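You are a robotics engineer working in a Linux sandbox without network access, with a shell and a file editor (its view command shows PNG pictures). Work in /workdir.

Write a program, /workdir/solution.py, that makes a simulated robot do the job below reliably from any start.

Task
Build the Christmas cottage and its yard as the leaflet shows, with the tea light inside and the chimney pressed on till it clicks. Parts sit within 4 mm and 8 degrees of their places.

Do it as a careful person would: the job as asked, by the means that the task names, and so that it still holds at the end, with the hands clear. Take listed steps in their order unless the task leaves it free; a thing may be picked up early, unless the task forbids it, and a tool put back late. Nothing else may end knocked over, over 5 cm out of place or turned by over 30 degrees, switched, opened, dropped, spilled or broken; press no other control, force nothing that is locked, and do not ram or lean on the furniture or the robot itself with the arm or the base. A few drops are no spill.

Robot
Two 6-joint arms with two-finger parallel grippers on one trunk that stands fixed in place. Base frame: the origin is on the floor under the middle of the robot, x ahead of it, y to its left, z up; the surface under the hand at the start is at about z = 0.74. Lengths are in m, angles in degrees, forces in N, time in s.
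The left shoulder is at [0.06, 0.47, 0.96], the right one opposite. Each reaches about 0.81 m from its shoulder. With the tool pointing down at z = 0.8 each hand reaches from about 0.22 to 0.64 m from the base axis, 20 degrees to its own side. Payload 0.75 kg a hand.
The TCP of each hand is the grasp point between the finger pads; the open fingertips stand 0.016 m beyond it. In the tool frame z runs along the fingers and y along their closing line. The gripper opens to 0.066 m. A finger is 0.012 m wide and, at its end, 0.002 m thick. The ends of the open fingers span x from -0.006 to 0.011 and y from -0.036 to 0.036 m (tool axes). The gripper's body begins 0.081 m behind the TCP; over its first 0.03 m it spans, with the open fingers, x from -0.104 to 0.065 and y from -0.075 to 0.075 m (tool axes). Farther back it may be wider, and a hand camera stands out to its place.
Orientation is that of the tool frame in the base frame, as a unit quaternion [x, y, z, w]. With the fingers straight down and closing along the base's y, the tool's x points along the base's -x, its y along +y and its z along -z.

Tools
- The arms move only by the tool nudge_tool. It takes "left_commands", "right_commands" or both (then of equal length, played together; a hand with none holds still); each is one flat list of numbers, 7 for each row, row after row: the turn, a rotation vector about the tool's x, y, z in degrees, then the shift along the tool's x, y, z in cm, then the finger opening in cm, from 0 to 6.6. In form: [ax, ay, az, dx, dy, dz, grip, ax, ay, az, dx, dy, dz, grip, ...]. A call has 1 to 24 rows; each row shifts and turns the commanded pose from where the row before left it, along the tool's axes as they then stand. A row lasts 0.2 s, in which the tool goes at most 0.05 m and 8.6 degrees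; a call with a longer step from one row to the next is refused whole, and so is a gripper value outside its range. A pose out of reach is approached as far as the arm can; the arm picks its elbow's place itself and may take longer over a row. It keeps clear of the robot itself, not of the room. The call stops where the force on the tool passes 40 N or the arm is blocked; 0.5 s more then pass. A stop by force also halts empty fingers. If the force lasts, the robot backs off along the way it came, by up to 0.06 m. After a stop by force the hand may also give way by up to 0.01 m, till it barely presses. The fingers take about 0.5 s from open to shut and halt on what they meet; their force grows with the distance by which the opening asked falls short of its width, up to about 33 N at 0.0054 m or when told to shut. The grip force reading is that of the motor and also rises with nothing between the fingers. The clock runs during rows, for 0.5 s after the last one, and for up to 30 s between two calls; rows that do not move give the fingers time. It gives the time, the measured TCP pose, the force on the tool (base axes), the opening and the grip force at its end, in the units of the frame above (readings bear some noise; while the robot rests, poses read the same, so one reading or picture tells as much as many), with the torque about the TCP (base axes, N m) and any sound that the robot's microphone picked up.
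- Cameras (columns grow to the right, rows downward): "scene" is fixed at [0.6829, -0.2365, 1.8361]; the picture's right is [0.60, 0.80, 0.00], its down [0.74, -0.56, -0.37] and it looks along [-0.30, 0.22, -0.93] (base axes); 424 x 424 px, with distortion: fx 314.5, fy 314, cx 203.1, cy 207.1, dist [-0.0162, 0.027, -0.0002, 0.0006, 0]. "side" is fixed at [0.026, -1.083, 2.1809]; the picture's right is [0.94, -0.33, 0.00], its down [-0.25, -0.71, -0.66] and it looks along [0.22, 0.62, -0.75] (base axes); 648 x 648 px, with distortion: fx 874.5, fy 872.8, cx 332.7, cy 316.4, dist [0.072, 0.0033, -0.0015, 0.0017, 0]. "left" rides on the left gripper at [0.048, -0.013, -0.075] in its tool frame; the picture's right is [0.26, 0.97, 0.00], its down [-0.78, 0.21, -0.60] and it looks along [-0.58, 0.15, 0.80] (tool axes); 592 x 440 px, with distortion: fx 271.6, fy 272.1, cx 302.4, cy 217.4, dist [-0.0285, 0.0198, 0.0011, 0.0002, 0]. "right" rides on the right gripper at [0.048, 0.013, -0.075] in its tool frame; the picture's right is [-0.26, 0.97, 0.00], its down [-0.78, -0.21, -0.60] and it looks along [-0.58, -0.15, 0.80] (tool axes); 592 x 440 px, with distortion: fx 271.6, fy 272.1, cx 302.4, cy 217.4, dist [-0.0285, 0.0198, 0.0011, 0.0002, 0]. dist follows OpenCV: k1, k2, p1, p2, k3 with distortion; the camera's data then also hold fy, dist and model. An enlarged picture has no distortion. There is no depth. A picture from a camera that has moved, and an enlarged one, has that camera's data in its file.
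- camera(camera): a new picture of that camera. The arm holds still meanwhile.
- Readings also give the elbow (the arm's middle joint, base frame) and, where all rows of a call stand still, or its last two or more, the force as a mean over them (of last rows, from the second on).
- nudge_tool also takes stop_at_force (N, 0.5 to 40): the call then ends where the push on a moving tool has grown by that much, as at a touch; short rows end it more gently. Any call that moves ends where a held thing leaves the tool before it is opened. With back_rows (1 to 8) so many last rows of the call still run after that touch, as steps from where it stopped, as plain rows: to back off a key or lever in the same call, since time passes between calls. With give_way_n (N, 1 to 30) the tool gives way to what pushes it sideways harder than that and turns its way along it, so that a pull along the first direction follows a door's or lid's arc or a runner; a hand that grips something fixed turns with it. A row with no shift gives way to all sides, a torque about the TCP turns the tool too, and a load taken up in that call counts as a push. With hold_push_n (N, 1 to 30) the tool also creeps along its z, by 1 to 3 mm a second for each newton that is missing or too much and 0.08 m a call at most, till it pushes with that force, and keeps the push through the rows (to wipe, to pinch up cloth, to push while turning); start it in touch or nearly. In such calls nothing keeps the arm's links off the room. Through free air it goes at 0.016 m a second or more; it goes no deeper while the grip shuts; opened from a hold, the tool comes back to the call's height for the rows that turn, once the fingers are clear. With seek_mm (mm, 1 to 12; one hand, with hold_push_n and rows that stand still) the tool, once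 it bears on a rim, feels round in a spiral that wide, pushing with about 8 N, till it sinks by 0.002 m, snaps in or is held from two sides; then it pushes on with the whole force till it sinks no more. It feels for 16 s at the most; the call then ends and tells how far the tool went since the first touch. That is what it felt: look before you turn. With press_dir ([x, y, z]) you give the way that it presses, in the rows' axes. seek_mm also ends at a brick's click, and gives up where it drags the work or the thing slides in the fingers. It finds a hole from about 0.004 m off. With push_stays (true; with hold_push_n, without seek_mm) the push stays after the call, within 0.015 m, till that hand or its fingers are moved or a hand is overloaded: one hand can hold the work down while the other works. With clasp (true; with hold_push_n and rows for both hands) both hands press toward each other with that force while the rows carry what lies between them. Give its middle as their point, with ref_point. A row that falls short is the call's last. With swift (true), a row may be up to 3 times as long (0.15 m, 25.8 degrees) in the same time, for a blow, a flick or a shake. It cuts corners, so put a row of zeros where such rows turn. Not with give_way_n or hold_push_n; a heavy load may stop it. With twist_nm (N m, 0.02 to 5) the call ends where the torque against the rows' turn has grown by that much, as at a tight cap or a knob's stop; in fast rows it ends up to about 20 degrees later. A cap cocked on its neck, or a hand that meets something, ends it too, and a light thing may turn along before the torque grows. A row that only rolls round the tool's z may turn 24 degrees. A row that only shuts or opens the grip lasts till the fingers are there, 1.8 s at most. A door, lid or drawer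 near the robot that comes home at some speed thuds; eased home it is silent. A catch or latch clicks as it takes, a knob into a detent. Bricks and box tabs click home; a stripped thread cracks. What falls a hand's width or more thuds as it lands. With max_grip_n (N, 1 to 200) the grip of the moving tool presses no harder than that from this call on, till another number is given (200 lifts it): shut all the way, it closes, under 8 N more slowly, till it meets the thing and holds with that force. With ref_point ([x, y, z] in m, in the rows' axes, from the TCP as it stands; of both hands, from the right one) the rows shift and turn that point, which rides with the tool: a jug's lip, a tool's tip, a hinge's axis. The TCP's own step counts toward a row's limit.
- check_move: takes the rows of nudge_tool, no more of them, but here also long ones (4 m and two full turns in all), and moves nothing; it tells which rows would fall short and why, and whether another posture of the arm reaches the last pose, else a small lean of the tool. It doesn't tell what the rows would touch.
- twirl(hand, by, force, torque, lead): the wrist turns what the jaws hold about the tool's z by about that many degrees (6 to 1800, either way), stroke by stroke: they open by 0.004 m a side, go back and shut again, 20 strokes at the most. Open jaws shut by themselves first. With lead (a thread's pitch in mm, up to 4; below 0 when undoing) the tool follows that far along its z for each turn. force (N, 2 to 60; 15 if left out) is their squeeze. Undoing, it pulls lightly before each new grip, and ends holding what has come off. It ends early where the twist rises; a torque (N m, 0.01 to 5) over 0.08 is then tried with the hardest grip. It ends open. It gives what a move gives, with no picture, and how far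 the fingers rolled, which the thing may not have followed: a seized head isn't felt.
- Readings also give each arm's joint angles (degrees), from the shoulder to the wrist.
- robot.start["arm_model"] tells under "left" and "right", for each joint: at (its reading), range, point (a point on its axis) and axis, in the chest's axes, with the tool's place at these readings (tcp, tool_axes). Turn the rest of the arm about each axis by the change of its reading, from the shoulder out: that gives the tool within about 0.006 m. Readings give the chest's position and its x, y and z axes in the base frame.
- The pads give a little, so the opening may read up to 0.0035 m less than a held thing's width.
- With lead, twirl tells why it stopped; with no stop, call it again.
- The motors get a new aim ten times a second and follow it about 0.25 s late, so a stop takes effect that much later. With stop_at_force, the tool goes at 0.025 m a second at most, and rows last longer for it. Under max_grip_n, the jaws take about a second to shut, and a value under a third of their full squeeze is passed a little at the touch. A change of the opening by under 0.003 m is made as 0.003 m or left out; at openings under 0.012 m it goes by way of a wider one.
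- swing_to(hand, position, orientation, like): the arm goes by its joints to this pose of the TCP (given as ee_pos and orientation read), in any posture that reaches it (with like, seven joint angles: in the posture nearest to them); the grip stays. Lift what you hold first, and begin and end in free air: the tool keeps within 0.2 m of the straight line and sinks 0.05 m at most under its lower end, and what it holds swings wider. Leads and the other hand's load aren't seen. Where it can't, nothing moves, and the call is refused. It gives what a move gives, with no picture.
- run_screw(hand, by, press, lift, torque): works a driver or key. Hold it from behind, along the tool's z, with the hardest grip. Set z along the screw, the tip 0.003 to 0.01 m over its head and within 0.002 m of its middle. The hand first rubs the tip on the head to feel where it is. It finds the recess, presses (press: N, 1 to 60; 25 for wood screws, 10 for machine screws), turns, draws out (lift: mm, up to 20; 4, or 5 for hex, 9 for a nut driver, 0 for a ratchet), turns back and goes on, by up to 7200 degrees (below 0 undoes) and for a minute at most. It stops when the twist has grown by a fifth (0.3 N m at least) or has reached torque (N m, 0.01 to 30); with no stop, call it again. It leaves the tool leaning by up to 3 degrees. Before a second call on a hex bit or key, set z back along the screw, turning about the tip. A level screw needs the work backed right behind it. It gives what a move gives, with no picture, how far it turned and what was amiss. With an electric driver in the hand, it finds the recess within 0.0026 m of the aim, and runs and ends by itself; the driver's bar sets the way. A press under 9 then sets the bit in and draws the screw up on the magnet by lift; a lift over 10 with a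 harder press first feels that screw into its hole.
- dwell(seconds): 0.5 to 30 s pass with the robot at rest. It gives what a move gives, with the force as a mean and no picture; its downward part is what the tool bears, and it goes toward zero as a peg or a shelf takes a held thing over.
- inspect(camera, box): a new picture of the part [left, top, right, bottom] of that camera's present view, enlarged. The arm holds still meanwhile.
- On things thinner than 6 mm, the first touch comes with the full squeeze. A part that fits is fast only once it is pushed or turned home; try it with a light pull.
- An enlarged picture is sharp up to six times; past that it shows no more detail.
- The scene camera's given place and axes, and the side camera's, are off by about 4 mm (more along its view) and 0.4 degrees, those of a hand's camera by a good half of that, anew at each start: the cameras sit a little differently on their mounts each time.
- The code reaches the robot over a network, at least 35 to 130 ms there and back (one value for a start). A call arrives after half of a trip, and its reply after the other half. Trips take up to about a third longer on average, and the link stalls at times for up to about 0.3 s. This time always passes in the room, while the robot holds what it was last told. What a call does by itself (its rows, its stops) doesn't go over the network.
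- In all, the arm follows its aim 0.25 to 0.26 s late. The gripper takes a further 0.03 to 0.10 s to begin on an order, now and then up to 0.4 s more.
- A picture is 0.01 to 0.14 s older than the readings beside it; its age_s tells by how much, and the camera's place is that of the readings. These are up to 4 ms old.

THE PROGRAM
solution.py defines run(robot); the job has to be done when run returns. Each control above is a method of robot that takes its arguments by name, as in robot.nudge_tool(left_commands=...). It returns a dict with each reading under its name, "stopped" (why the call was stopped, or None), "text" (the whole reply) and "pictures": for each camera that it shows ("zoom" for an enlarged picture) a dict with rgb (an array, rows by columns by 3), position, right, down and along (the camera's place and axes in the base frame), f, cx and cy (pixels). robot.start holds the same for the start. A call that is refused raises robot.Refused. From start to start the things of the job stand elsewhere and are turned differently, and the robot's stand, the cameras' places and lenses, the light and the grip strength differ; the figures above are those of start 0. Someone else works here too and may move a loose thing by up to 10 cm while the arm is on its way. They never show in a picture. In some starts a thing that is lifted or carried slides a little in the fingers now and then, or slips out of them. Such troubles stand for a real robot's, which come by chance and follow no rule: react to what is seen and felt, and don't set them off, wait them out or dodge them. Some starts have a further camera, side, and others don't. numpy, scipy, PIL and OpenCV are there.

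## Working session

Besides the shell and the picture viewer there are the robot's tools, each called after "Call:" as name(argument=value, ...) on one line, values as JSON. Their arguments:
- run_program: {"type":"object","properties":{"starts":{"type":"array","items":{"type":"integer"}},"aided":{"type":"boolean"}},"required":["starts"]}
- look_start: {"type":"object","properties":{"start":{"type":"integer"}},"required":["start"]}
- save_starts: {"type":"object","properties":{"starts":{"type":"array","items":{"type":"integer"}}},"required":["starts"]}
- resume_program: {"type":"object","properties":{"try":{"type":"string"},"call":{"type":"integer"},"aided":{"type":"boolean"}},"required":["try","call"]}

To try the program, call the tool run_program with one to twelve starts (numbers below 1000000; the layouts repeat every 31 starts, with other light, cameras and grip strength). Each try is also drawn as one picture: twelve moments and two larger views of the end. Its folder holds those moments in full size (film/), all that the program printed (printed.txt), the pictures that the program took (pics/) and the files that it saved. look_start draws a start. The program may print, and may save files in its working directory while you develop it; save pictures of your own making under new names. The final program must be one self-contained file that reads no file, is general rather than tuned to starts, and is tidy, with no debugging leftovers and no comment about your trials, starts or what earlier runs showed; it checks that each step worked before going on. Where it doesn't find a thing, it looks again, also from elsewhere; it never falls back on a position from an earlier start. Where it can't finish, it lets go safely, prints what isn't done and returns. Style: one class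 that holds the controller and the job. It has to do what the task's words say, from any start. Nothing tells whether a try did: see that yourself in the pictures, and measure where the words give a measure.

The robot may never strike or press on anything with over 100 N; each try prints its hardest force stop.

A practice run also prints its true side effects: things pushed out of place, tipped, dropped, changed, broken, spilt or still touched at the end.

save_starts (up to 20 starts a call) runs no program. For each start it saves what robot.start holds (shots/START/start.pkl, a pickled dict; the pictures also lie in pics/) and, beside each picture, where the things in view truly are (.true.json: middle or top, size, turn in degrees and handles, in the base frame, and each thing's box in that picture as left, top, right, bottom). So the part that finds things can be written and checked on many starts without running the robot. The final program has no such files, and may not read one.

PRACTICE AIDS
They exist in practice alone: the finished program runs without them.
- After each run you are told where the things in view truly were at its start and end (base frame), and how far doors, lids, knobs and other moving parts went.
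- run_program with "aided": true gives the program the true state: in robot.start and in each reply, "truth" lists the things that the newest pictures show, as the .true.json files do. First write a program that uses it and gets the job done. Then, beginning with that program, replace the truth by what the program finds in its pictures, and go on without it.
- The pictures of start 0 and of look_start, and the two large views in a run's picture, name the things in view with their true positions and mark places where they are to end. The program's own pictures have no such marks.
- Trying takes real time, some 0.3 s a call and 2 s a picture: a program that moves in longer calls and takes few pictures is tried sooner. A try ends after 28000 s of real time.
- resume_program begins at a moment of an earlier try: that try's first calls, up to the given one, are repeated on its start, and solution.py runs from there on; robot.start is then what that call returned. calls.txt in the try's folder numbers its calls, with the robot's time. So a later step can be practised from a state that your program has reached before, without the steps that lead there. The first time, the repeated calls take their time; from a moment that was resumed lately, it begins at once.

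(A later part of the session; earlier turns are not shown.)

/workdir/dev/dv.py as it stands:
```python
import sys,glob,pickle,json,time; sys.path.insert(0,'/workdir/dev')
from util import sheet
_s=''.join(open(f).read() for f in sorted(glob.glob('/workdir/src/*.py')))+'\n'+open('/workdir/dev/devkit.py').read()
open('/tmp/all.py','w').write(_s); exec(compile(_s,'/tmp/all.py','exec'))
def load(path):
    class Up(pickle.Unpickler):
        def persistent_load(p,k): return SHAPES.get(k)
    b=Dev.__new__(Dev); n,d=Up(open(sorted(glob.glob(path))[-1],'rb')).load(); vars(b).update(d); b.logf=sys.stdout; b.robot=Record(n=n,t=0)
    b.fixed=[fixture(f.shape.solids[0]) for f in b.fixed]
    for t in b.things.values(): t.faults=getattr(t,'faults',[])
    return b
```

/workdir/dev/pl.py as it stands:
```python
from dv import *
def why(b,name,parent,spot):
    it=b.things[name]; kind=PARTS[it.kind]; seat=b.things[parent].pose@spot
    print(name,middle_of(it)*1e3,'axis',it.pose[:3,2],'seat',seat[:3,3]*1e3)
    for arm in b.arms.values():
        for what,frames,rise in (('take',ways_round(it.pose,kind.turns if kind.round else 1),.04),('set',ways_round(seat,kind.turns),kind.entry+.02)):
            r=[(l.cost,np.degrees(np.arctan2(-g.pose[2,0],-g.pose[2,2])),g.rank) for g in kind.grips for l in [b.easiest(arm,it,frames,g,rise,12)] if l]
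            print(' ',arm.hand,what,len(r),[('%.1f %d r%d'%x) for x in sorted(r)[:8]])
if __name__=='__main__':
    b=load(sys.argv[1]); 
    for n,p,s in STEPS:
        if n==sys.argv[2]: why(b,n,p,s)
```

```bash
cd /workdir && cat dev/mc.py; cat dev/t71.py; cat dev/t75.py; ps aux | grep mc.py | head
```

```text
# plan-level Monte Carlo: python mc.py FROM TO [STEP]  (seed<31 = recorded layout)
from dv import *
L=pickle.load(open('/workdir/dev/lay.pkl','rb'))
REF=load('/workdir/runs/033_start24/cp_survey*')
def room(near,right,left,leaf):
    top=740
    return [fixture(box("table",(near,1200),(right,left),(top-30,top))),fixture(box("snow",(0,1200),(left+18,left+100),(top-30,top+600),False)),BENCH,
            fixture(box("hand",(near-100,1200),(right-600,right-20),(top-30,top),False)),fixture(box("hand",(near-100,1200),(right-600,right-130),(top,top+120),False)),fixture(solid('hand',leaf,False))]
class Sim(Builder):
    def __init__(s,seed,out=None):
        s.out=out or open('/tmp/mc/%d.txt'%seed,'w'); s.seed=seed; s.r=np.random.default_rng(seed); s.n=0; s.events=[]
        s.robot=Record(Refused=KeyError); s.spread=np.zeros((0,0)); s.things={}; s.fixed=[]; s.arms={}; s.moment=0; s.clicked=False
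        for hand in SIDE:
            a=s.arms[hand]=Record(hand=hand,slot=s.allot(ARM_SPREAD),error=np.zeros(24),grip=WIDE,opening=WIDE,load=None,lens=REF.arms[hand].lens,synced=True)
            a.error[:6]=s.r.normal(size=6)*np.array([.7,.7,.7,2,2,2])*DEG; a.aim=a.joints=joints_for(hand,s.rest_pose(a))
        s.scene=Record(slot=s.allot(spread_of(6,.4)),error=np.zeros(6)); s.refresh()
    def log(s,*a):
        if a[0] in('TROUBLE','ASIDE','SCOOP','FETCH','TOW'): s.events.append(a[0][0]+':'+str(a[1]))
        if a[0] not in('hover','touch','press','lower','lowered','level','home','HOME','REVIEW','closed','RESULT'): print('[%d]'%s.n,*[('%.2f'%x if isinstance(x,float) else x) for x in a],file=s.out,flush=True)
    def note(s,t): pass
    def plan(s,item,*a,**k):
        t=time.process_time(); p=super().plan(item,*a,**k); tl=lambda g:'%d/r%d'%(np.degrees(np.arctan2(-g.pose[2,0],-g.pose[2,2])),g.rank)
        if p and not hasattr(p,'end'): s.log('PLAN',item.name,'%.1fs'%(time.process_time()-t),'makeshift',p.start.arm.hand,tl(p.start.grip),'lean',p.start.grip.lean,float(p.start.cost)); return p
        s.log('PLAN',item.name,'%.1fs'%(time.process_time()-t),*(('start',p.start.arm.hand,tl(p.start.grip),float(p.start.cost),'end',p.end.arm.hand,tl(p.end.grip),float(p.end.cost),'meet %s %.1f'%(tl(p.meeting.grip),p.meeting.cost) if p.meeting else 'STOP %s'%(p.end.frame[:3,3]*1e3).round() if p.stopover else '','= %.1f'%p.cost) if p else ('none',)))
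        return p
    def rest(s,kind,R,xy,sink=0):
        F=s.things['board'].pose@pose(R,np.r_[xy,0]*MM); P=carry(F,SHAPES[kind].skin)
        return shifted(F,Z*((ground(s.supports(),P)-P[:,2]).max()-sink))
    def draw(s,name):
        r=s.r; side=r.choice([90,0,-90,180],p=[.42,.36,.12,.1] if 'tree' in name else [.25,.25,.3,.2]); half=140 if side%180 else 135
        edge=lambda out:(turn(Z*side*DEG)@[half+out,r.uniform(-130,140),0])[:2]; tip=lambda yaw,t:turn(Z*yaw*DEG)@turn(Y*t*DEG); u=r.random(); on=r.uniform(-125,125,2)
        if 'tree' in name:
            if u<.38: return s.things['board'].pose@flat(*BOARD_HOLES[name])
            if u<.68: return s.rest(name,np.eye(3),edge(r.uniform(12,17)))
            return s.rest(name,tip(side+r.normal()*7,{'g':101,'r':104,'p':106}[name[0]]),edge(r.uniform(48,70)))
        if name=='tea light':
            if u<.62: return s.rest(name,np.eye(3),on)
            if u<.86: return s.rest(name,tip(side,r.uniform(34,42)),edge(r.uniform(8,13)))
            return s.rest(name,tip(r.uniform(0,360),r.choice([90,135])),edge(r.uniform(25,65)))
        if u<.55: return s.rest(name,tip(r.uniform(0,360),85.5),on)
        if u<.8: return s.rest(name,tip(r.uniform(0,360),85.5),edge(r.uniform(15,70)))
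        if u<.95: return s.rest(name,tip(0,r.choice([0,180,180])),edge(r.uniform(15,25)))
        return s.rest(name,tip(side+r.normal()*20,128),edge(2))
    def survey(s):
        r=s.r
        for name in BOARDS+LOOSE:
            item=s.add(name,name,NOWHERE,SEATED); item.sure=name in BOARDS
            for member,kind,place in STOCK.get(name,()): s.add(member,kind,NOWHERE@flat(*place),SEATED,item)
        T=s.things
        if s.seed<31:
            l=L[s.seed]; t=l['fixed'][0]/MM; s.fixed=room(t[:,0].min(),t[:,1].min(),t[:,1].max(),l['fixed'][-1]/MM)
            for n in BOARDS+LOOSE: s.relocate(T[n],l['poses'][n],SEATED)
        else:
            near=r.choice([225,273,323,370],p=[.13,.4,.32,.15]); yo=r.choice([0,50,100,-50],p=[.62,.15,.15,.08]); l=L[r.choice(sorted(L))]; t=l['fixed'][0]/MM
            s.fixed=room(near,yo-578,yo+612,l['fixed'][-1]/MM+[near-t[:,0].min(),yo+612-t[:,1].max(),0])
            while True:
                s.relocate(T['board'],flat(near+r.uniform(168,238),yo+r.uniform(-328,-272),758,-89+r.normal()*5),SEATED)
                s.relocate(T['rack'],flat(near+r.uniform(170,240),yo+r.uniform(312,362),758,-93+r.normal()*7),SEATED)
                s.relocate(T['base'],flat(near+r.uniform(170,255),yo+r.uniform(-20,50),760,r.choice([-90,0,90,180],p=[.55,.2,.1,.15])+r.normal()*8),SEATED)
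                if gap([T['base']],[T['board'],T['rack']],.015)>=.015: break
            while True:
                T['roof'].pose=T['rack'].pose@flat(r.uniform(35,100),r.uniform(57,113),0,r.choice([0,90])+r.normal()*20)
                if gap([T['roof']],s.family(T['rack'])[1:],.01)>=.01: break
            for n in LOOSE[1:]:
                while True:
                    T[n].pose=s.draw(n); P=skin_of(T[n]); g=ground(s.supports(),P)
                    if gap([T[n]],s.others(T[n],T['board'],s.fixed[0]),.006)>=.006 and P[:,0].min()>near*MM+.01 and (np.ptp(g)<MM or .5<abs(T[n].pose[2,2])<.9): break
        s.log('LAYOUT near %.0f'%(s.fixed[0].shape.solids[0].low[0]*1e3),*['%s %s/%.0f;'%(n,(middle_of(T[n])[:2]*1e3).round(),np.degrees(np.arccos(T[n].pose[2,2].clip(-1,1)) if n in LOOSE[1:] else yaw_of(T[n].pose))) for n in BOARDS+LOOSE])
        s.mover=s.seed>=31 and r.random()<.25 or s.seed==19
        s.outlook(1); s.rack_home=None
    def outlook(s,index):
        for arm in s.arms.values():
            x,y,d,e,a=OUTLOOKS[index%len(OUTLOOKS)]; side=SIDE[arm.hand]; s.travel(arm,eye_pose(arm,np.array([x,y*side,.75]),d,e,-a*side))
    def tick(s):
        s.n+=1
        if s.n>2500: raise RuntimeError('cap')
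    def follow(s,arm,path,pace=0,rest=1,free=True,**o):
        s.tick(); arm.aim=arm.joints=path[-1]
        if not arm.load and arm.grip>0: arm.opening=arm.grip
        s.refresh(); return dict(stopped=None)
    def send(s,arm,aims,rest=0,**o): return s.follow(arm,aims or [arm.joints])
    def set_grip(s,arm,opening,**o):
        s.tick(); arm.grip=opening; arm.opening=opening or getattr(s,'width',.0465)
    def close_on(s,arm,item,grip):
        s.width=grip.width; r=super().close_on(arm,item,grip); del s.width; return r
    def press(s,arm,start,force,shift):
        if arm.load: s.move(arm,shifted(arm.tool,-.004*Z))
        elif s.things['roof'].parent is s.things['base']: s.clicked=True
        else: s.move(arm,shifted(s.true_tool(arm,start),shift))
        return {'stopped':None,arm.hand+'_ft_force':0}
    def look(s,arms,focus,close=None):
        s.tick(); base=s.things['base']
        if s.mover and focus==[base]:
            s.mover=False
            for _ in range(30):
                d=turn(Z*s.r.uniform(0,6.3))@X*s.r.uniform(.05,.1) if s.seed>=31 else np.array([.09,.02,0]); m=moved(base,shifted(base.pose,d))
                if s.seed<31 or gap([m],s.others(base,*s.fixed[:1]),.005)>=.005: base.pose=m.pose; s.log('MOVED',d); s.events.append('moved'); raise Trouble('moved')
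        return []
    def pinpoint(s,item):
        target,axis=middle_of(item),None
        for _ in range(2):
            arm=s.watch_from([v for arm in s.arms.values() if not arm.load for v in s.viewpoints(arm,[item],target,.14+item.shape.radius,axis,elevation=45)])
            if arm: axis=np.cross(Z,target-(arm.tool@arm.lens)[:3,3])
            else: s.events.append('noview:'+item.name)
        item.sure=True
    def review(s): return True
    def keep(s,tag):
        s.kept=getattr(s,'kept',0)+1; Dev.dump(s,'/tmp/mc/%d_%d.pkl'%(s.seed,s.kept),(0,{k:v for k,v in vars(s).items() if k not in('out','robot')})); s.log('kept',s.kept,tag)
        if s.kept>5: raise RuntimeError('many')
    def travel(s,arm,goal,alone=False,room=()):
        try: super().travel(arm,goal,alone,room)
        except Trouble:
            s.lastgoal=(arm.hand,goal,alone); who=sys._getframe(1).f_code.co_name; s.events.append('way:'+who); s.keep('way '+who); raise
    def make_room(s,item,seat): s.keep('room '+item.name); super().make_room(item,seat)
    def hand_over(s,item,m): s.events.append('h:'+item.name[:4]); super().hand_over(item,m)
    def build(s,name,*a):
        if getattr(s,'current','')!=name: s.current=name; s.log('=====',name)
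        return super().build(name,*a)
    def finish(s):
        if s.left_of(STEPS): Dev.dump(s,'/tmp/mc/%d.pkl'%s.seed,(0,{k:v for k,v in vars(s).items() if k not in('out','robot')}))
        super().finish()
if __name__=='__main__':
    import io,contextlib,collections; os.makedirs('/tmp/mc',exist_ok=True)
    for seed in eval(sys.argv[1]):
        if seed<31 and seed not in L: continue
        t=time.time(); b=Sim(seed); o=io.StringIO()
        try:
            with contextlib.redirect_stdout(o): b.work()
        except Exception: traceback.print_exc(file=b.out); b.events.append('EXC')
        left=[x[0] for x in b.left_of(STEPS)]
        print(seed,'FAIL '+left[0] if left else 'ok','%.0fs n=%d'%(time.time()-t,b.n),'; '.join(k+'*%d'%v*(v>1) for k,v in collections.Counter(b.events).items()),flush=True)
from mc import *
from t67 import takes
def lsim(seed):
    b=load('/tmp/mc/%d.pkl'%seed); return b
def reasons(b,it,grips=None):
    import collections; kind=PARTS[it.kind]; c=collections.Counter(); obstacles=b.others(it); rows=[]
    for arm in b.arms.values():
        for g in grips or kind.grips:
            for f in ways_round(it.pose,kind.turns if kind.round else 1):
                tool=f@g.pose
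                if tool[2,2]>.05 or abs(tool[2,1])>.5 or b.strain(arm,tool)==np.inf: continue
                p=arm_things(arm.hand,tool,g.width+.0045)
                far=min((gap(p[2:],[o],.03),o.name) for o in obstacles+[it]); near=min((gap(p[:2],[o],.007),o.name) for o in obstacles)
                rows.append((-min(far[0]-.008,near[0]-.001),'%s t%d r%d down%.0f roll%.0f strain %.1f+%.1f far %.0f %s near %.1f %s'%(arm.hand[0],np.degrees(np.arctan2(-g.pose[2,0],-g.pose[2,2])),g.rank,np.degrees(np.arccos(-tool[2,2])),np.degrees(np.arcsin(tool[2,1])),b.strain(arm,tool),b.strain(arm,shifted(tool,.04*Z)),far[0]*1e3,far[1],near[0]*1e3,near[1])))
    for r in sorted(rows)[:10]: print('   ',r[1])
if __name__=='__main__':
    for a in sys.argv[1:]:
        s,n=a.split(':'); b=lsim(int(s)); it=b.things[n]; print(a,middle_of(it)*1e3,it.pose[:3,2],'radial %.3f'%min(norm((middle_of(it)-shoulder(h))[:2]) for h in SIDE),takes(b,it)); reasons(b,it)
from t71 import *
from pl import why
b=load('/tmp/mc/%s.pkl'%sys.argv[1])
if len(sys.argv)>2:
    st=next(s for s in STEPS if s[0]==sys.argv[2]); why(b,*st); it=b.things[st[0]]
    if len(sys.argv)>3: it.pose=b.things[st[1]].pose@st[2]
    reasons(b,it)
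else:
    hand,goal,alone=b.lastgoal; arm=b.arms[hand]; O=b.obstacles(arm)
    near=lambda t:'%.0f %s-%s'%min((gap([p],[o],.05)*1e3,p.name,o.name) for o in O for p in b.bulk(arm,t))
    print(hand,alone,'from',arm.tool[:3,3],arm.tool[:3,2],arm.joints/DEG,near(arm.tool),'\n to',goal[:3,3],goal[:3,2],b.joints_to(arm,goal)/DEG,near(goal),'\n other',b.partner(arm).tool[:3,3],b.partner(arm).tool[:3,2])
    for m in (.025,.012,.005): print(m,bool(b.route(arm,b.rest_pose(arm),m)),len(list(b.exits(arm,arm.tool,m))),len(list(b.exits(arm,goal,m))))
agent     8893  0.0  0.0   4320  2640 ?        S    14:02   0:00 grep mc.py
```

```bash
cd /workdir && cat src/f_find.py
```

```text
    # ------------------------------------------------------------ finding the kit

    def family(self, item):
        """The item and all that stands on it."""
        return [item] + [member for other in self.things.values() if other.parent is item for member in self.family(other)]

    def supports(self):
        """The table and the boards."""
        return self.fixed[:1] + [self.things[name] for name in BOARDS]

    def relocate(self, item, frame, spread, parent=None):
        """Notes that the item, with all that stands on it, is somewhere else."""
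        members, change = self.family(item), frame @ inverse(item.pose)
        self.put(item, frame, spread, parent)
        for member in members[1:]:
            self.put(member, change @ member.pose, SEATED, member.parent)

    def measure_table(self, shot):
        """Finds the table's edges, and so the wall to its left and the laden side table to its right."""
        proof = evidence(shot.views[0], [thing("backdrop", flat(550, 0, 520))])
        row, column, plain = cells(proof, TABLE_GRID)
        cost = proof.cost[row, column]
        green = plain & (cost[..., MATERIAL["table"]] < np.minimum(cost[..., MATERIAL["hand"]], 1.4))
        green = ndimage.binary_opening(green, iterations=3)
        (right, top), (left, _) = np.percentile(TABLE_GRID[green][:, 1:] / MM, [0.5, 99.5], axis=0)
        near = np.percentile(TABLE_GRID[0, green.argmax(1)[green.any(1)], 0], 20) / MM
        self.fixed = [fixture(box("table", (near, 1200), (right, left), (top - 30, top))),
                      fixture(box("snow", (0, 1200), (left + 18, left + 100), (top - 30, top + 600), False)), BENCH,
                      fixture(box("hand", (near - 100, 1200), (right - 600, right - 20), (top - 30, top), False)),
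                      fixture(box("hand", (near - 100, 1200), (right - 600, right - 130), (top, top + 120), False))]

    def measure_leaflet(self, shots):
        """Rules out the space in which the leaflet stands: the largest patch of the table that is hidden in all shots."""
        seen, bare = np.zeros((2,) + TABLE_GRID.shape[:2], bool)
        for shot in shots:
            proof = evidence(self.aimed(shot).views[0], self.others())
            row, column, plain = cells(proof, TABLE_GRID)
            seen |= plain
            bare |= plain & (proof.cost[row, column, MATERIAL["table"]] < 1.2)
        inside = (outside(self.fixed[0].shape.solids[0], TABLE_GRID - 0.02 * Z + 0.05 * Y) < 0) & (TABLE_GRID[..., 1] > -0.2)
        hidden = seen & inside & ~ndimage.binary_opening(bare, iterations=2) & (TABLE_GRID[..., 0] < 0.9)
        labels, count = ndimage.label(ndimage.binary_opening(hidden, np.ones((9, 9))))
        if count:
            patch = TABLE_GRID[labels == 1 + np.bincount(labels.ravel())[1:].argmax()] / MM
            foot = patch[patch[:, 0] < patch[:, 0].min() + 120]
            foot = foot[ConvexHull(foot[:, :2]).vertices]
            self.fixed.append(fixture(solid("hand", [point + [x, y, z] for point in foot for y in (-55, 55)
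                                                     for x, z in ((-8, 0), (80, 320), (300, 320), (300, 0))], False)))

    def options(self, item, shots, near=None, wrong=()):
        """Where the shots' colours suggest that a thing is: near a point, or anywhere on the table but at the wrong places."""
        members, table = self.family(item), self.fixed[0].shape.solids[0]
        others = self.others(*members) + [fixture(box("hand", *(place[:, None] / MM + [-22, 22]), False)) for place in wrong]
        proofs = [evidence(view, others) for shot in shots for view in self.aimed(shot).views[1:] or shot.views]
        region = np.c_[table.low[:2], np.minimum(table.high[:2], [0.62 if item.kind in BOARDS else 0.82, 1])]
        if near is not None:
            region = np.clip(near[:2], region[:, 0], region[:, 1])[:, None] + [-0.05, 0.05]
        supports, least = (self.fixed[:1], -0.2) if item.kind in BOARDS else (self.supports(), -0.4 if near is None else -1)
        scale, distinct = np.array([1, 1, 2, 0.04, 0.04, 0.04]), []
        for option in likely_poses(proofs, members, supports, region, stances(item.kind), least):
            borne = outside(table, carry(option.pose, item.shape.middle) * [1, 1, 0] + [0, 0.01, TABLE_TOP - 0.015]) < 0
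            if borne and option.share > 0.1 and all(norm(difference(item.kind, option.pose, other.pose) * scale) > 0.015 for other in distinct):
                distinct.append(option)
        return [option for option in distinct if near is None or not mistaken(proofs, item.shape, option.pose)]

    def find_board(self, item, shots):
        """Finds the base, the rack or the board; the edges of it and of what stands on it tell which way round it is."""
        def fitted(frame, chosen):
            self.relocate(item, frame, ROUGHLY)
            fits = [self.fit(shot, self.family(item)) for shot in chosen]
            return Record(pose=twisted(frame, fits[0].change[:6] * [1, 1, 0, 0, 0, 1]),
                          share=sum(fit.found.sum() for fit in fits) / (sum(fit.seen.sum() for fit in fits) + 30))

        before, frames = item.pose, [option.pose for option in self.options(item, shots)[:12]] + [item.pose]
        rough = sorted((fitted(frame, shots[:1]) for frame in frames + [frames[0] @ flat(0, 0, 0, yaw) for yaw in range(15, 360, 15)]),
                       key=lambda fit: -fit.share)
        best = max((fitted(frame, shots) for fit in rough[:2] for frame in ways_round(fit.pose, 4)), key=lambda fit: fit.share)
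        item.sure = best.share > 0.6
        self.relocate(item, best.pose if item.sure else before, ROUGHLY)
        if item.sure:
            self.observe(shots[0], self.family(item))
            self.observe_all(shots[1:])

    def overview(self, *corners):
        """The scene camera's picture, enlarged round these points of the table, or else over each half of it."""
        shot = self.shoot("scene")
        for points in [corners] if corners else [[(x, y * side, 0.76) for x in (0.26, 0.76) for y in (-0.1, 0.6)] for side in (1, -1)]:
            self.enlarge(shot, np.array(points))
        return shot

    def outlook(self, index):
        """Pictures of the whole table from the scene camera and from both hands, which look from elsewhere each time."""
        for arm in self.arms.values():
            x, y, distance, elevation, azimuth = OUTLOOKS[index % len(OUTLOOKS)]
            side = SIDE[arm.hand]
            tool = eye_pose(arm, np.array([x, y * side, 0.75]), distance, elevation, -azimuth * side)
            if arm.synced:
                self.travel(arm, tool)
            else:
                self.swing(arm, tool)
        return [self.overview(), *map(self.shoot, SIDE)]

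    def spot(self, item, shots, wrong=()):
        """Notes where a loose part most likely is, leaving out the places where it was looked for in vain."""
        options = [option for option in self.options(item, shots, None, wrong) if not self.taken(item, option.pose)]
        self.relocate(item, options[0].pose if options else NOWHERE, spread_of(5, 10))
        return bool(options)

    def survey(self):
        """Finds the table, the boards with their stock, and roughly the loose parts."""
        for arm in self.arms.values():
            self.calibrate(arm)
        for name in BOARDS + LOOSE:
            item = self.add(name, name, NOWHERE, SEATED)
            for member, kind, place in STOCK.get(name, ()):
                self.add(member, kind, NOWHERE @ flat(*place), SEATED, item)
        first = self.overview()
        for index in range(len(OUTLOOKS)):
            shots = self.outlook(index)
            if not self.fixed:
                self.measure_table(shots[0])
            for name in BOARDS:
                if not self.things[name].sure:
                    self.find_board(self.things[name], shots)
            if all(self.things[name].sure for name in BOARDS):
                break
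        else:
            raise Trouble("the base, the rack or the board can't be found")
        self.observe_all(shots)
        self.measure_table(self.aimed(shots[0]))
        shots += [first] + self.outlook(index + 1)
        self.observe_all(shots[-3:])
        self.measure_leaflet(shots)
        for name in LOOSE:
            self.spot(self.things[name], shots)

    def pinpoint(self, item):
        """Looks closely from two sides at where a part is thought to be, and finds just how it lies there."""
        target, shots, axis = middle_of(item), [], None
        box_around = target + lattice(*[(step * (item.shape.radius + 0.02), 1) for step in np.eye(3)]) * [1, 1, 0.6]
        for _ in range(2):
            arm = self.watch_from([view for arm in self.arms.values() if not arm.load
                                   for view in self.viewpoints(arm, [item], target, 0.14 + item.shape.radius, axis, elevation=45)])
            if arm:
                shots.append(self.shoot(arm.hand))
                self.observe_all(shots[-1:])
                axis = np.cross(Z, target - self.enlarge(shots[-1], box_around).views[0].pose[:3, 3])
        shots.append(self.overview(*box_around))
        views, best = [shot.views[-1] for shot in shots], Record(merit=0.9, pose=None)
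        options = self.options(item, shots, target)[:5]
        if "tree" not in item.kind:                           # the other parts can be told by their edges alone
            options.append(Record(pose=item.pose, share=0.35, score=options[0].score if options else 1))
        for option in options:
            upright = option.pose[2, 2] > 0.9999
            spread = spread_of((4, 4, 1), (0.7, 0.7, 5)) if upright else spread_of((4, 4, 2), 8)
            fit = align(views, self.others(item), [moved(item, option.pose)], spread, np.zeros(6), (16, 10, 6, 4))
            share = fit.found[0] / (fit.seen[0] + 10)
            merit = share + option.share * option.score / options[0].score
            self.note("%.2f/%.2f/%.2f" % (option.share, option.score * 1e3, share))
            if merit > best.merit and share > 0.4 and not self.taken(item, twisted(option.pose, fit.change)):
                best = Record(merit=merit, pose=twisted(option.pose, fit.change))
        item.sure = best.pose is not None
        if item.sure:
            self.relocate(item, best.pose, spread_of(2, 3))
            if item.kind == "post":
                self.find_grooves(item, views)
        return shots

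    def find_grooves(self, item, views):
        """Turns a post's pose till its grooves lie where the views show dark stripes."""
        frames, depths = ways_round(item.pose, 4), np.zeros(4)
        stripes = np.array([[(9, y, z) for z in range(6, 62, 4)] for y in (-5.5, 0, 5.5)]) * MM
        for index, view in product(range(4), views):
            eye, points = view.pose[:3, 3], carry(frames[index], stripes)
            rays = (points - eye).reshape(-1, 3)
            bare = (cast(self.others(item) + view.hands, eye, unit(rays))[0] > norm(rays)).reshape(3, -1).all(0)
            left, middle, right = np.log(colours_at(view.rgb, project(view, points)).sum(2) + 1)
            facing = max(-unit(rays[0]) @ frames[index][:3, 0], 0)
            depths[index] += facing ** 2 * np.clip(np.minimum(left, right) - middle - 0.13, -0.13, 0.13) @ bare
        self.note("grooves %s" % depths)
        item.pose = frames[np.argmax(depths + np.roll(depths, -1))]

    def locate(self, item):
        """Finds a part unless its pose is known: first where it was, then all over the table."""
        wrong = []
        for index in range(len(OUTLOOKS) + 2):
            if not item.sure and item.pose[2, 3] > 0:
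                wrong.append(middle_of(item))
                self.pinpoint(item)
            if item.sure:
                return
            shots = self.outlook(index)
            self.observe_all(shots)
            self.spot(item, shots, wrong[1:])
        raise Trouble(f"the {item.name} can't be found")

    def look(self, arms, focus, close=None):
        """Corrects the estimate by these hands' pictures, enlarged round some points if they are given.

        A thing of the focus that doesn't show well where it is expected is looked for around there. Gives those not found.
        """
        shots = [self.shoot(arm.hand) if close is None else self.enlarge(self.shoot(arm.hand), close) for arm in arms]
        shares = self.observe_all(shots)
        for item in focus:
            if self.seek(shots, item):
                shares.update(self.observe_all(shots, self.family(item)))
        return [item.name for item in focus if shares.get(item.name, 1) < 0.5]

    def seek(self, shots, item):
        """Tries the ways in which a thing may have slid, and takes one that fits the shots clearly better, if any."""
        members, (pivot, twists) = self.family(item), self.leeway(item)
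        others = self.others(*members)

        def fitted(twist):
            change = twisted(pivot, twist) @ inverse(pivot)
            first, *borne = (moved(member, change @ member.pose) for member in members)
            root = 2.5 * lever((first.pose - pivot)[:3, 3]) @ twists
            fit = align([self.aimed(shot).views[0 if item.kind in BOARDS else -1] for shot in shots], others + borne, [first],
                        root @ root.T + spread_of(0.4, 0.2), np.zeros(6), (12, 7, 4, 2.5) if twist.any() else (4, 2.5))
            return Record(pose=twisted(first.pose, fit.change), found=fit.found[0], share=(fit.found[0] + 15) / (fit.seen[0] + 20))

        if fitted(np.zeros(6)).share > (0.86 if item.holder else 0.74):
            return False
        for shot in shots:
            if len(shot.views) == 1 and item.kind not in BOARDS:
                self.enlarge(shot, skin_of(item))
        present = fitted(np.zeros(6))
        fits = [fitted(size * twist) for twist in twists.T for size in (-16, -12, -8, -4, 4, 8, 12, 16)
                if abs(size) * norm(twist * np.repeat([1, 2 * item.shape.radius], 3)) > 2.5 * MM]
        best = max([present] + [fit for fit in fits if fit.found >= present.found and not self.buried(item, fit.pose)],
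                   key=lambda fit: fit.share - norm((fit.pose - item.pose)[:3, 3]) / 0.5)
        self.note("%.2f>%.2f" % (present.share, best.share))
        if best.share < max(present.share + 0.12 / len(shots), 0.55):
            return False
        change = twisted(item.pose, difference(item.kind, item.pose, best.pose)) @ inverse(item.pose)
        for member in members:
            member.pose = change @ member.pose
        if item.holder:
            item.hold = inverse(item.holder.tool) @ item.pose
        self.unsettle(item, 2)
        return True

    def buried(self, item, frame):
        """Whether more of a thing than its pegs would be in the ground, were it there."""
        points = carry(frame, item.shape.skin[item.shape.skin[:, 2] >= 0])
        return np.any(points[:, 2] < ground(self.supports(), points) - 3 * MM)

    def taken(self, item, frame):
        """Whether much of a thing would be inside another one whose pose is known, were it there."""
        points = carry(frame, item.shape.patches[:, :3])
        return any(np.mean(np.min([outside(body, carry(inverse(other.pose), points)) for body in other.shape.solids], 0) < 2 * MM) > 0.5
                   for other in self.things.values() if other.sure and other is not item and other.kind not in BOARDS)

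    def leeway(self, item):
        """A pivot, and as columns the twists about it by which a thing may slide a little, in the fingers or where it stands."""
        if not item.holder:
            lengthwise = 2 if item.kind == "roof" else 0.7
            spread = spread_of((1, 1, 0), (0, 0, 0.4)) if item.kind in BOARDS else spread_of((lengthwise, 0.7, 0.7), 1)
            return pose(None, item.pose[:3, 3]), both(item.pose[:3, :3]) @ np.sqrt(spread)
        tool = item.holder.tool
        level = unit(np.cross(tool[:3, 1], Z))
        axes = linalg.block_diag(np.c_[level, tool[:3, 1], np.cross(level, tool[:3, 1])], tool[:3, :3])
        return pose(None, carry(tool, PADS)), axes @ np.sqrt(spread_of((1, 0.2, 1), (max(abs(item.grip.lean) / 16, 0.5), 1.5, 0.5)))

    def unsettle(self, item, size):
        """Allows for a thing's having slid by about that many millimetres."""
        pivot, twists = self.leeway(item)
        axes = item.holder.tool[:3, :3] if item.holder else np.eye(3)
        root = size * both(axes.T) @ lever((item.pose - pivot)[:3, 3]) @ twists
        self.loosen(item, root @ root.T)

    def doubt(self):
        """Allows for the boards' having been nudged, and for the arms' being less well known than was thought."""
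        for name in BOARDS:
            self.unsettle(self.things[name], 3)
        for arm in self.arms.values():
            self.spread[arm.slot, arm.slot] += ARM_DOUBT
```

```bash
cd /workdir && tar czf bak/ctx15a.tgz src dev/*.py && export OMP_NUM_THREADS=1 OPENBLAS_NUM_THREADS=1 && cd dev && for s in 112 116; do head -1 /tmp/mc/$s.txt | cut -c1-400; grep -v "^ " /tmp/mc/$s.txt | tail -22 | head -12 | cut -c1-200; done; python t75.py 112_1 chimney; python t75.py 116_1 "tea light"
```

```text
[0] LAYOUT near 370 base [568.  96.]/98; board [ 574. -217.]/-85; rack [609. 450.]/-88; roof [700. 388.]/-107; green tree [ 661. -120.]/0; pink tree [796. -56.]/106; red tree [ 675. -289.]/0; tea light [ 498. -244.]/0; chimney [ 760. -122.]/86;
[323] PLAN chimney 1.0s none
[323] ASIDE chimney
[323] PLAN chimney 1.0s none
[323] PLAN chimney 1.0s none
[323] PLAN chimney 1.0s none
[323] PLAN chimney 1.0s none
[323] PLAN chimney 1.0s none
[323] TROUBLE no grip gets hold of the chimney
[325] PLAN chimney 1.0s none
[325] kept 5 room chimney
[325] PLAN chimney 1.0s none
[325] ASIDE chimney
[0] LAYOUT near 370 base [599. -16.]/-87; board [ 538. -359.]/-98; rack [573. 278.]/-85; roof [676. 204.]/-93; green tree [ 645. -284.]/0; pink tree [ 754. -501.]/106; red tree [ 785. -368.]/104; tea light [ 737. -280.]/90; chimney [ 573. -463.]/86;
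[164] PLAN tea light 0.8s none
[164] ASIDE tea light
[164] PLAN tea light 1.5s none
[164] PLAN tea light 1.6s none
[164] PLAN tea light 1.5s none
[164] PLAN tea light 1.5s none
[164] PLAN tea light 1.5s none
[164] TROUBLE no grip gets hold of the tea light
[166] PLAN tea light 0.8s none
[166] kept 5 room tea light
[166] PLAN tea light 0.9s none
[166] ASIDE tea light
chimney [ 759.68 -121.82  749.61] axis [0.94 0.33 0.08] seat [437.98  56.21 880.5 ]
  left take 0 []
  left set 43 ['0.0 -10 r0', '0.0 -10 r1', '0.0 -10 r2', '0.0 10 r0', '0.0 10 r1', '0.0 10 r2', '0.1 -20 r0', '0.1 -20 r1']
  right take 0 []
  right set 32 ['0.1 -29 r0', '0.2 -29 r1', '0.2 29 r0', '0.2 29 r1', '0.2 -29 r2', '0.3 -45 r0', '0.3 45 r0', '0.3 -45 r1']
tea light [ 737.   -279.99  758.84] axis [-1.    0.01  0.  ] seat [503.07  -6.27 760.  ]
  left take 0 []
  left set 0 []
  right take 0 []
  right set 0 []
    r t-45 r1 down47 roll15 strain 1.2+0.9 far -17 green tree near 1.4 room
    r t-45 r1 down45 roll0 strain 0.4+0.2 far -17 green tree near 7.0 base
    r t45 r1 down45 roll-0 strain 0.4+0.2 far -20 green tree near 7.0 base
    r t-45 r0 down45 roll0 strain 0.4+0.2 far -22 green tree near 7.0 base
    r t45 r0 down45 roll-0 strain 0.4+0.3 far -24 green tree near 7.0 base
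    r t29 r1 down60 roll-0 strain 0.9+0.9 far -26 green tree near 3.0 board
    r t29 r1 down61 roll15 strain 0.2+0.2 far -26 green tree near -5.6 board
    r t-29 r1 down60 roll0 strain 0.9+0.9 far -26 green tree near 2.6 board
    r t29 r0 down61 roll15 strain 0.2+0.2 far -27 green tree near -5.6 board
    r t29 r0 down60 roll-0 strain 0.8+0.9 far -27 green tree near 3.1 board
```

```bash
cd /workdir && export OMP_NUM_THREADS=1 OPENBLAS_NUM_THREADS=1 && cd dev && python t75.py 116_1 "tea light" seat; cat pl.py; grep -v "^ " /tmp/mc/116.txt | head -40 | cut -c1-160
```

```text
tea light [ 737.   -279.99  758.84] axis [-1.    0.01  0.  ] seat [503.07  -6.27 760.  ]
  left take 0 []
  left set 0 []
  right take 0 []
  right set 0 []
    l t-29 r0 down30 roll0 strain 0.0+0.0 far 8 post 1 near 0.2 post 1
    l t-29 r0 down30 roll0 strain 0.0+0.0 far 8 post 1 near -0.7 post 4
    r t-29 r0 down30 roll0 strain 0.0+0.0 far 8 post 2 near -0.7 post 3
    l t-20 r0 down20 roll0 strain 0.2+0.2 far 17 post 1 near -0.7 post 4
    r t-20 r0 down20 roll0 strain 0.0+0.1 far 17 post 2 near -0.7 post 3
    r t-20 r0 down20 roll0 strain 0.0+0.0 far 18 post 2 near -1.6 post 2
    l t-20 r0 down20 roll0 strain 0.4+0.5 far 18 post 1 near -1.6 post 1
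    r t20 r0 down20 roll0 strain 0.1+0.1 far 4 post 2 near -2.5 post 2
    r t-20 r1 down20 roll0 strain 0.0+0.0 far 11 post 2 near -3.1 post 2
    l t-20 r1 down20 roll0 strain 0.4+0.5 far 11 post 1 near -3.1 post 1
from dv import *
def why(b,name,parent,spot):
    it=b.things[name]; kind=PARTS[it.kind]; seat=b.things[parent].pose@spot
    print(name,middle_of(it)*1e3,'axis',it.pose[:3,2],'seat',seat[:3,3]*1e3)
    for arm in b.arms.values():
        for what,frames,rise in (('take',ways_round(it.pose,kind.turns if kind.round else 1),.04),('set',ways_round(seat,kind.turns),kind.entry+.02)):
            r=[(l.cost,np.degrees(np.arctan2(-g.pose[2,0],-g.pose[2,2])),g.rank) for g in kind.grips for l in [b.easiest(arm,it,frames,g,rise,12)] if l]
            print(' ',arm.hand,what,len(r),[('%.1f %d r%d'%x) for x in sorted(r)[:8]])
if __name__=='__main__':
    b=load(sys.argv[1]); 
    for n,p,s in STEPS:
        if n==sys.argv[2]: why(b,n,p,s)
[0] LAYOUT near 370 base [599. -16.]/-87; board [ 538. -359.]/-98; rack [573. 278.]/-85; roof [676. 204.]/-93; green tree [ 645. -284.]/0; pink tree [ 754. -501
[2] SURVEYED
[12] drag base [598.87 -15.99 760.  ] [-141.47    5.99    0.  ]
[18] TOW left 5.68 [ 0.62  0.03 -0.79] [-87.27  26.09   0.05] [ 0.  0. -1.  0. -0.  0.]
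[19] stroke [-47.16   2.     0.  ] [-47.16   2.   -19.57   0.     0.    -0.  ]
[23] drag base [557.28  -8.91 760.  ] [-93.02  -1.09   0.  ]
[31] stroke [-46.51  -0.55   0.  ] [-46.51  -0.55  -3.    -0.     0.    -0.  ]
[35] drag base [514.77  -9.41 760.  ] [-50.51  -0.59   0.  ]
[42] stroke [-50.51  -0.59   0.  ] [-50.51  -0.59  -3.    -0.    -0.     0.  ]
[46] ===== post 1
[46] PLAN post 1 0.1s start left 10/r0 0.02 end left 10/r0 0.06  = 0.1
[54] PLAN post 1 0.0s start left 10/r0 0.00 end left 10/r0 0.06  = 0.1
[69] ===== post 2
[69] PLAN post 2 0.4s start left 29/r0 0.26 end left 29/r0 3.05  = 3.5
[77] PLAN post 2 0.0s start left 29/r0 0.00 end left 29/r0 2.90  = 3.1
[91] ===== post 3
[91] PLAN post 3 0.9s start left 0/r0 0.00 end left 59/r0 2.49 meet 90/r1 0.8 = 15.8
[99] PLAN post 3 0.4s start left 0/r0 0.00 end left 59/r0 2.30 meet 90/r1 0.8 = 15.6
[110] PLAN post 3 0.2s start right 90/r1 0.00 end left 59/r0 2.30 meet 59/r0 0.8 = 9.8
[121] PLAN post 3 0.0s start left 60/r0 0.00 end left 60/r0 2.30  = 4.0
[135] ===== post 4
[135] PLAN post 4 0.1s start left 29/r0 0.14 end left 29/r0 0.59  = 0.9
[143] PLAN post 4 0.0s start left 29/r0 0.00 end left 29/r0 0.48  = 0.7
[157] ===== tea light
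[157] PLAN tea light 0.8s none
[157] kept 1 room tea light
[157] PLAN tea light 0.8s none
[157] ASIDE tea light
[157] PLAN tea light 1.5s none
[157] PLAN tea light 1.5s none
[157] PLAN tea light 1.5s none
[157] PLAN tea light 1.5s none
[157] PLAN tea light 1.5s none
[157] TROUBLE no grip gets hold of the tea light
[160] PLAN tea light 0.8s none
[160] kept 2 room tea light
[160] PLAN tea light 0.8s none
[160] ASIDE tea light
[160] PLAN tea light 1.5s none
[160] PLAN tea light 1.5s none
```

```bash
cd /workdir && cat src/a_geom.py | sed -n 1,143p
```

```text
"""Builds the Christmas cottage kit with two arms."""
from contextlib import suppress
from itertools import accumulate, compress, islice, product
from types import SimpleNamespace as Record

import cv2
import numpy as np
from scipy import linalg, ndimage
from scipy.spatial import ConvexHull
from scipy.spatial.transform import Rotation

MM = 0.001
DEG = np.pi / 180
X, Y, Z = np.eye(3)


# ---------------------------------------------------------------- poses

def turn(vector):
    """The rotation matrix of a rotation vector."""
    return cv2.Rodrigues(np.asarray(vector, float))[0]


def turn_of(matrix):
    """The rotation vector of a rotation matrix."""
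    return Rotation.from_matrix(matrix).as_rotvec()


def pose(rotation=None, position=(0, 0, 0)):
    result = np.eye(4)
    if rotation is not None:
        result[:3, :3] = rotation
    result[:3, 3] = position
    return result


def flat(x, y, z=0.0, yaw=0.0):
    """An upright pose, from millimetres and degrees."""
    return pose(turn(Z * yaw * DEG), np.array([x, y, z]) * MM)


def inverse(frame):
    return pose(frame[:3, :3].T, -frame[:3, :3].T @ frame[:3, 3])


def carry(frame, points):
    return np.asarray(points) @ frame[:3, :3].T + frame[:3, 3]


def shifted(frame, by):
    return pose(frame[:3, :3], frame[:3, 3] + by)


def twisted(frame, twist):
    """The frame shifted by twist[:3] and turned about its own origin by twist[3:]."""
    return pose(turn(twist[3:]) @ frame[:3, :3], frame[:3, 3] + twist[:3])


def twist_between(first, second):
    return np.r_[second[:3, 3] - first[:3, 3], turn_of(second[:3, :3] @ first[:3, :3].T)]


def norm(vector):
    return np.linalg.norm(vector, axis=-1)


def unit(vector):
    return vector / (norm(vector)[..., None] + 1e-12)


def tip_over(first, second):
    """The shortest rotation that takes one direction into another."""
    axis = np.cross(first, second)
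    return turn(unit(axis) * np.arctan2(norm(axis), first @ second))


def lever(offset):
    """The matrix that refers a twist to a point which lies at this offset."""
    result = np.eye(6)
    result[:3, 3:] = np.cross(np.eye(3), offset).T
    return result


def both(rotation):
    """The matrix that turns both halves of a twist."""
    return np.kron(np.eye(2), rotation)


def between(first, second, share):
    return twisted(first, share * twist_between(first, second))


def yaw_of(frame):
    return np.arctan2(frame[1, 0], frame[0, 0])


# ---------------------------------------------------------------- the arms' kinematics

SIDE = {"left": 1, "right": -1}
UPPER_ARM = np.array([0.05955, 0, 0.3])
FOREARM, HAND = 0.3, 0.1997
JOINT_LOW = np.array([-169, -98, 26, -120, 12, -169]) * DEG   # short of the stops, and of a straight elbow or wrist
JOINT_HIGH = np.array([169, 68.5, 172, 120, 120, 169]) * DEG
DOWN = np.diag([-1.0, 1.0, -1.0])


def shoulder(hand):
    return np.array([0.06, 0.47 * SIDE[hand], 0.96])


def chain(hand, joints):
    """The tool's pose, and each joint's point and axis."""
    upward = -SIDE[hand] * Z
    rotation, position, points, axes = np.eye(3), shoulder(hand), [], []
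    for angle, axis, link in zip(joints, (upward, Y, Y, upward, Y, upward),
                                 (0 * Z, UPPER_ARM, FOREARM * Z, 0 * Z, 0 * Z, HAND * Z)):
        points.append(position)
        axes.append(rotation @ axis)
        rotation = rotation @ turn(axis * angle)
        position = position + rotation @ link
    return pose(rotation, position), np.array(points), np.array(axes)


def tool_at(hand, joints):
    return chain(hand, joints)[0]


def joints_for(hand, tool):
    """The elbow-up joint angles for a tool pose, or None where it is too far."""
    sign, upper = -SIDE[hand], norm(UPPER_ARM)
    wrist = tool[:3, 3] - HAND * tool[:3, 2] - shoulder(hand)
    cosine = (wrist @ wrist - upper ** 2 - FOREARM ** 2) / (2 * upper * FOREARM)
    if abs(cosine) > 1:
        return None
    bend, crank = np.arccos(cosine), np.arctan2(UPPER_ARM[0], UPPER_ARM[2])
    waist = np.arctan2(wrist[1], wrist[0])
    lift = (np.arctan2(norm(wrist[:2]), wrist[2]) - crank
            - np.arctan2(FOREARM * np.sin(bend), upper + FOREARM * cosine))
    rest = (turn(Z * waist) @ turn(Y * (lift + bend + crank))).T @ tool[:3, :3]
    return np.array([sign * waist, lift, bend + crank, sign * np.arctan2(rest[1, 2], rest[0, 2]),
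                     np.arccos(np.clip(rest[2, 2], -1, 1)), sign * np.arctan2(rest[2, 1], -rest[2, 0])])
```

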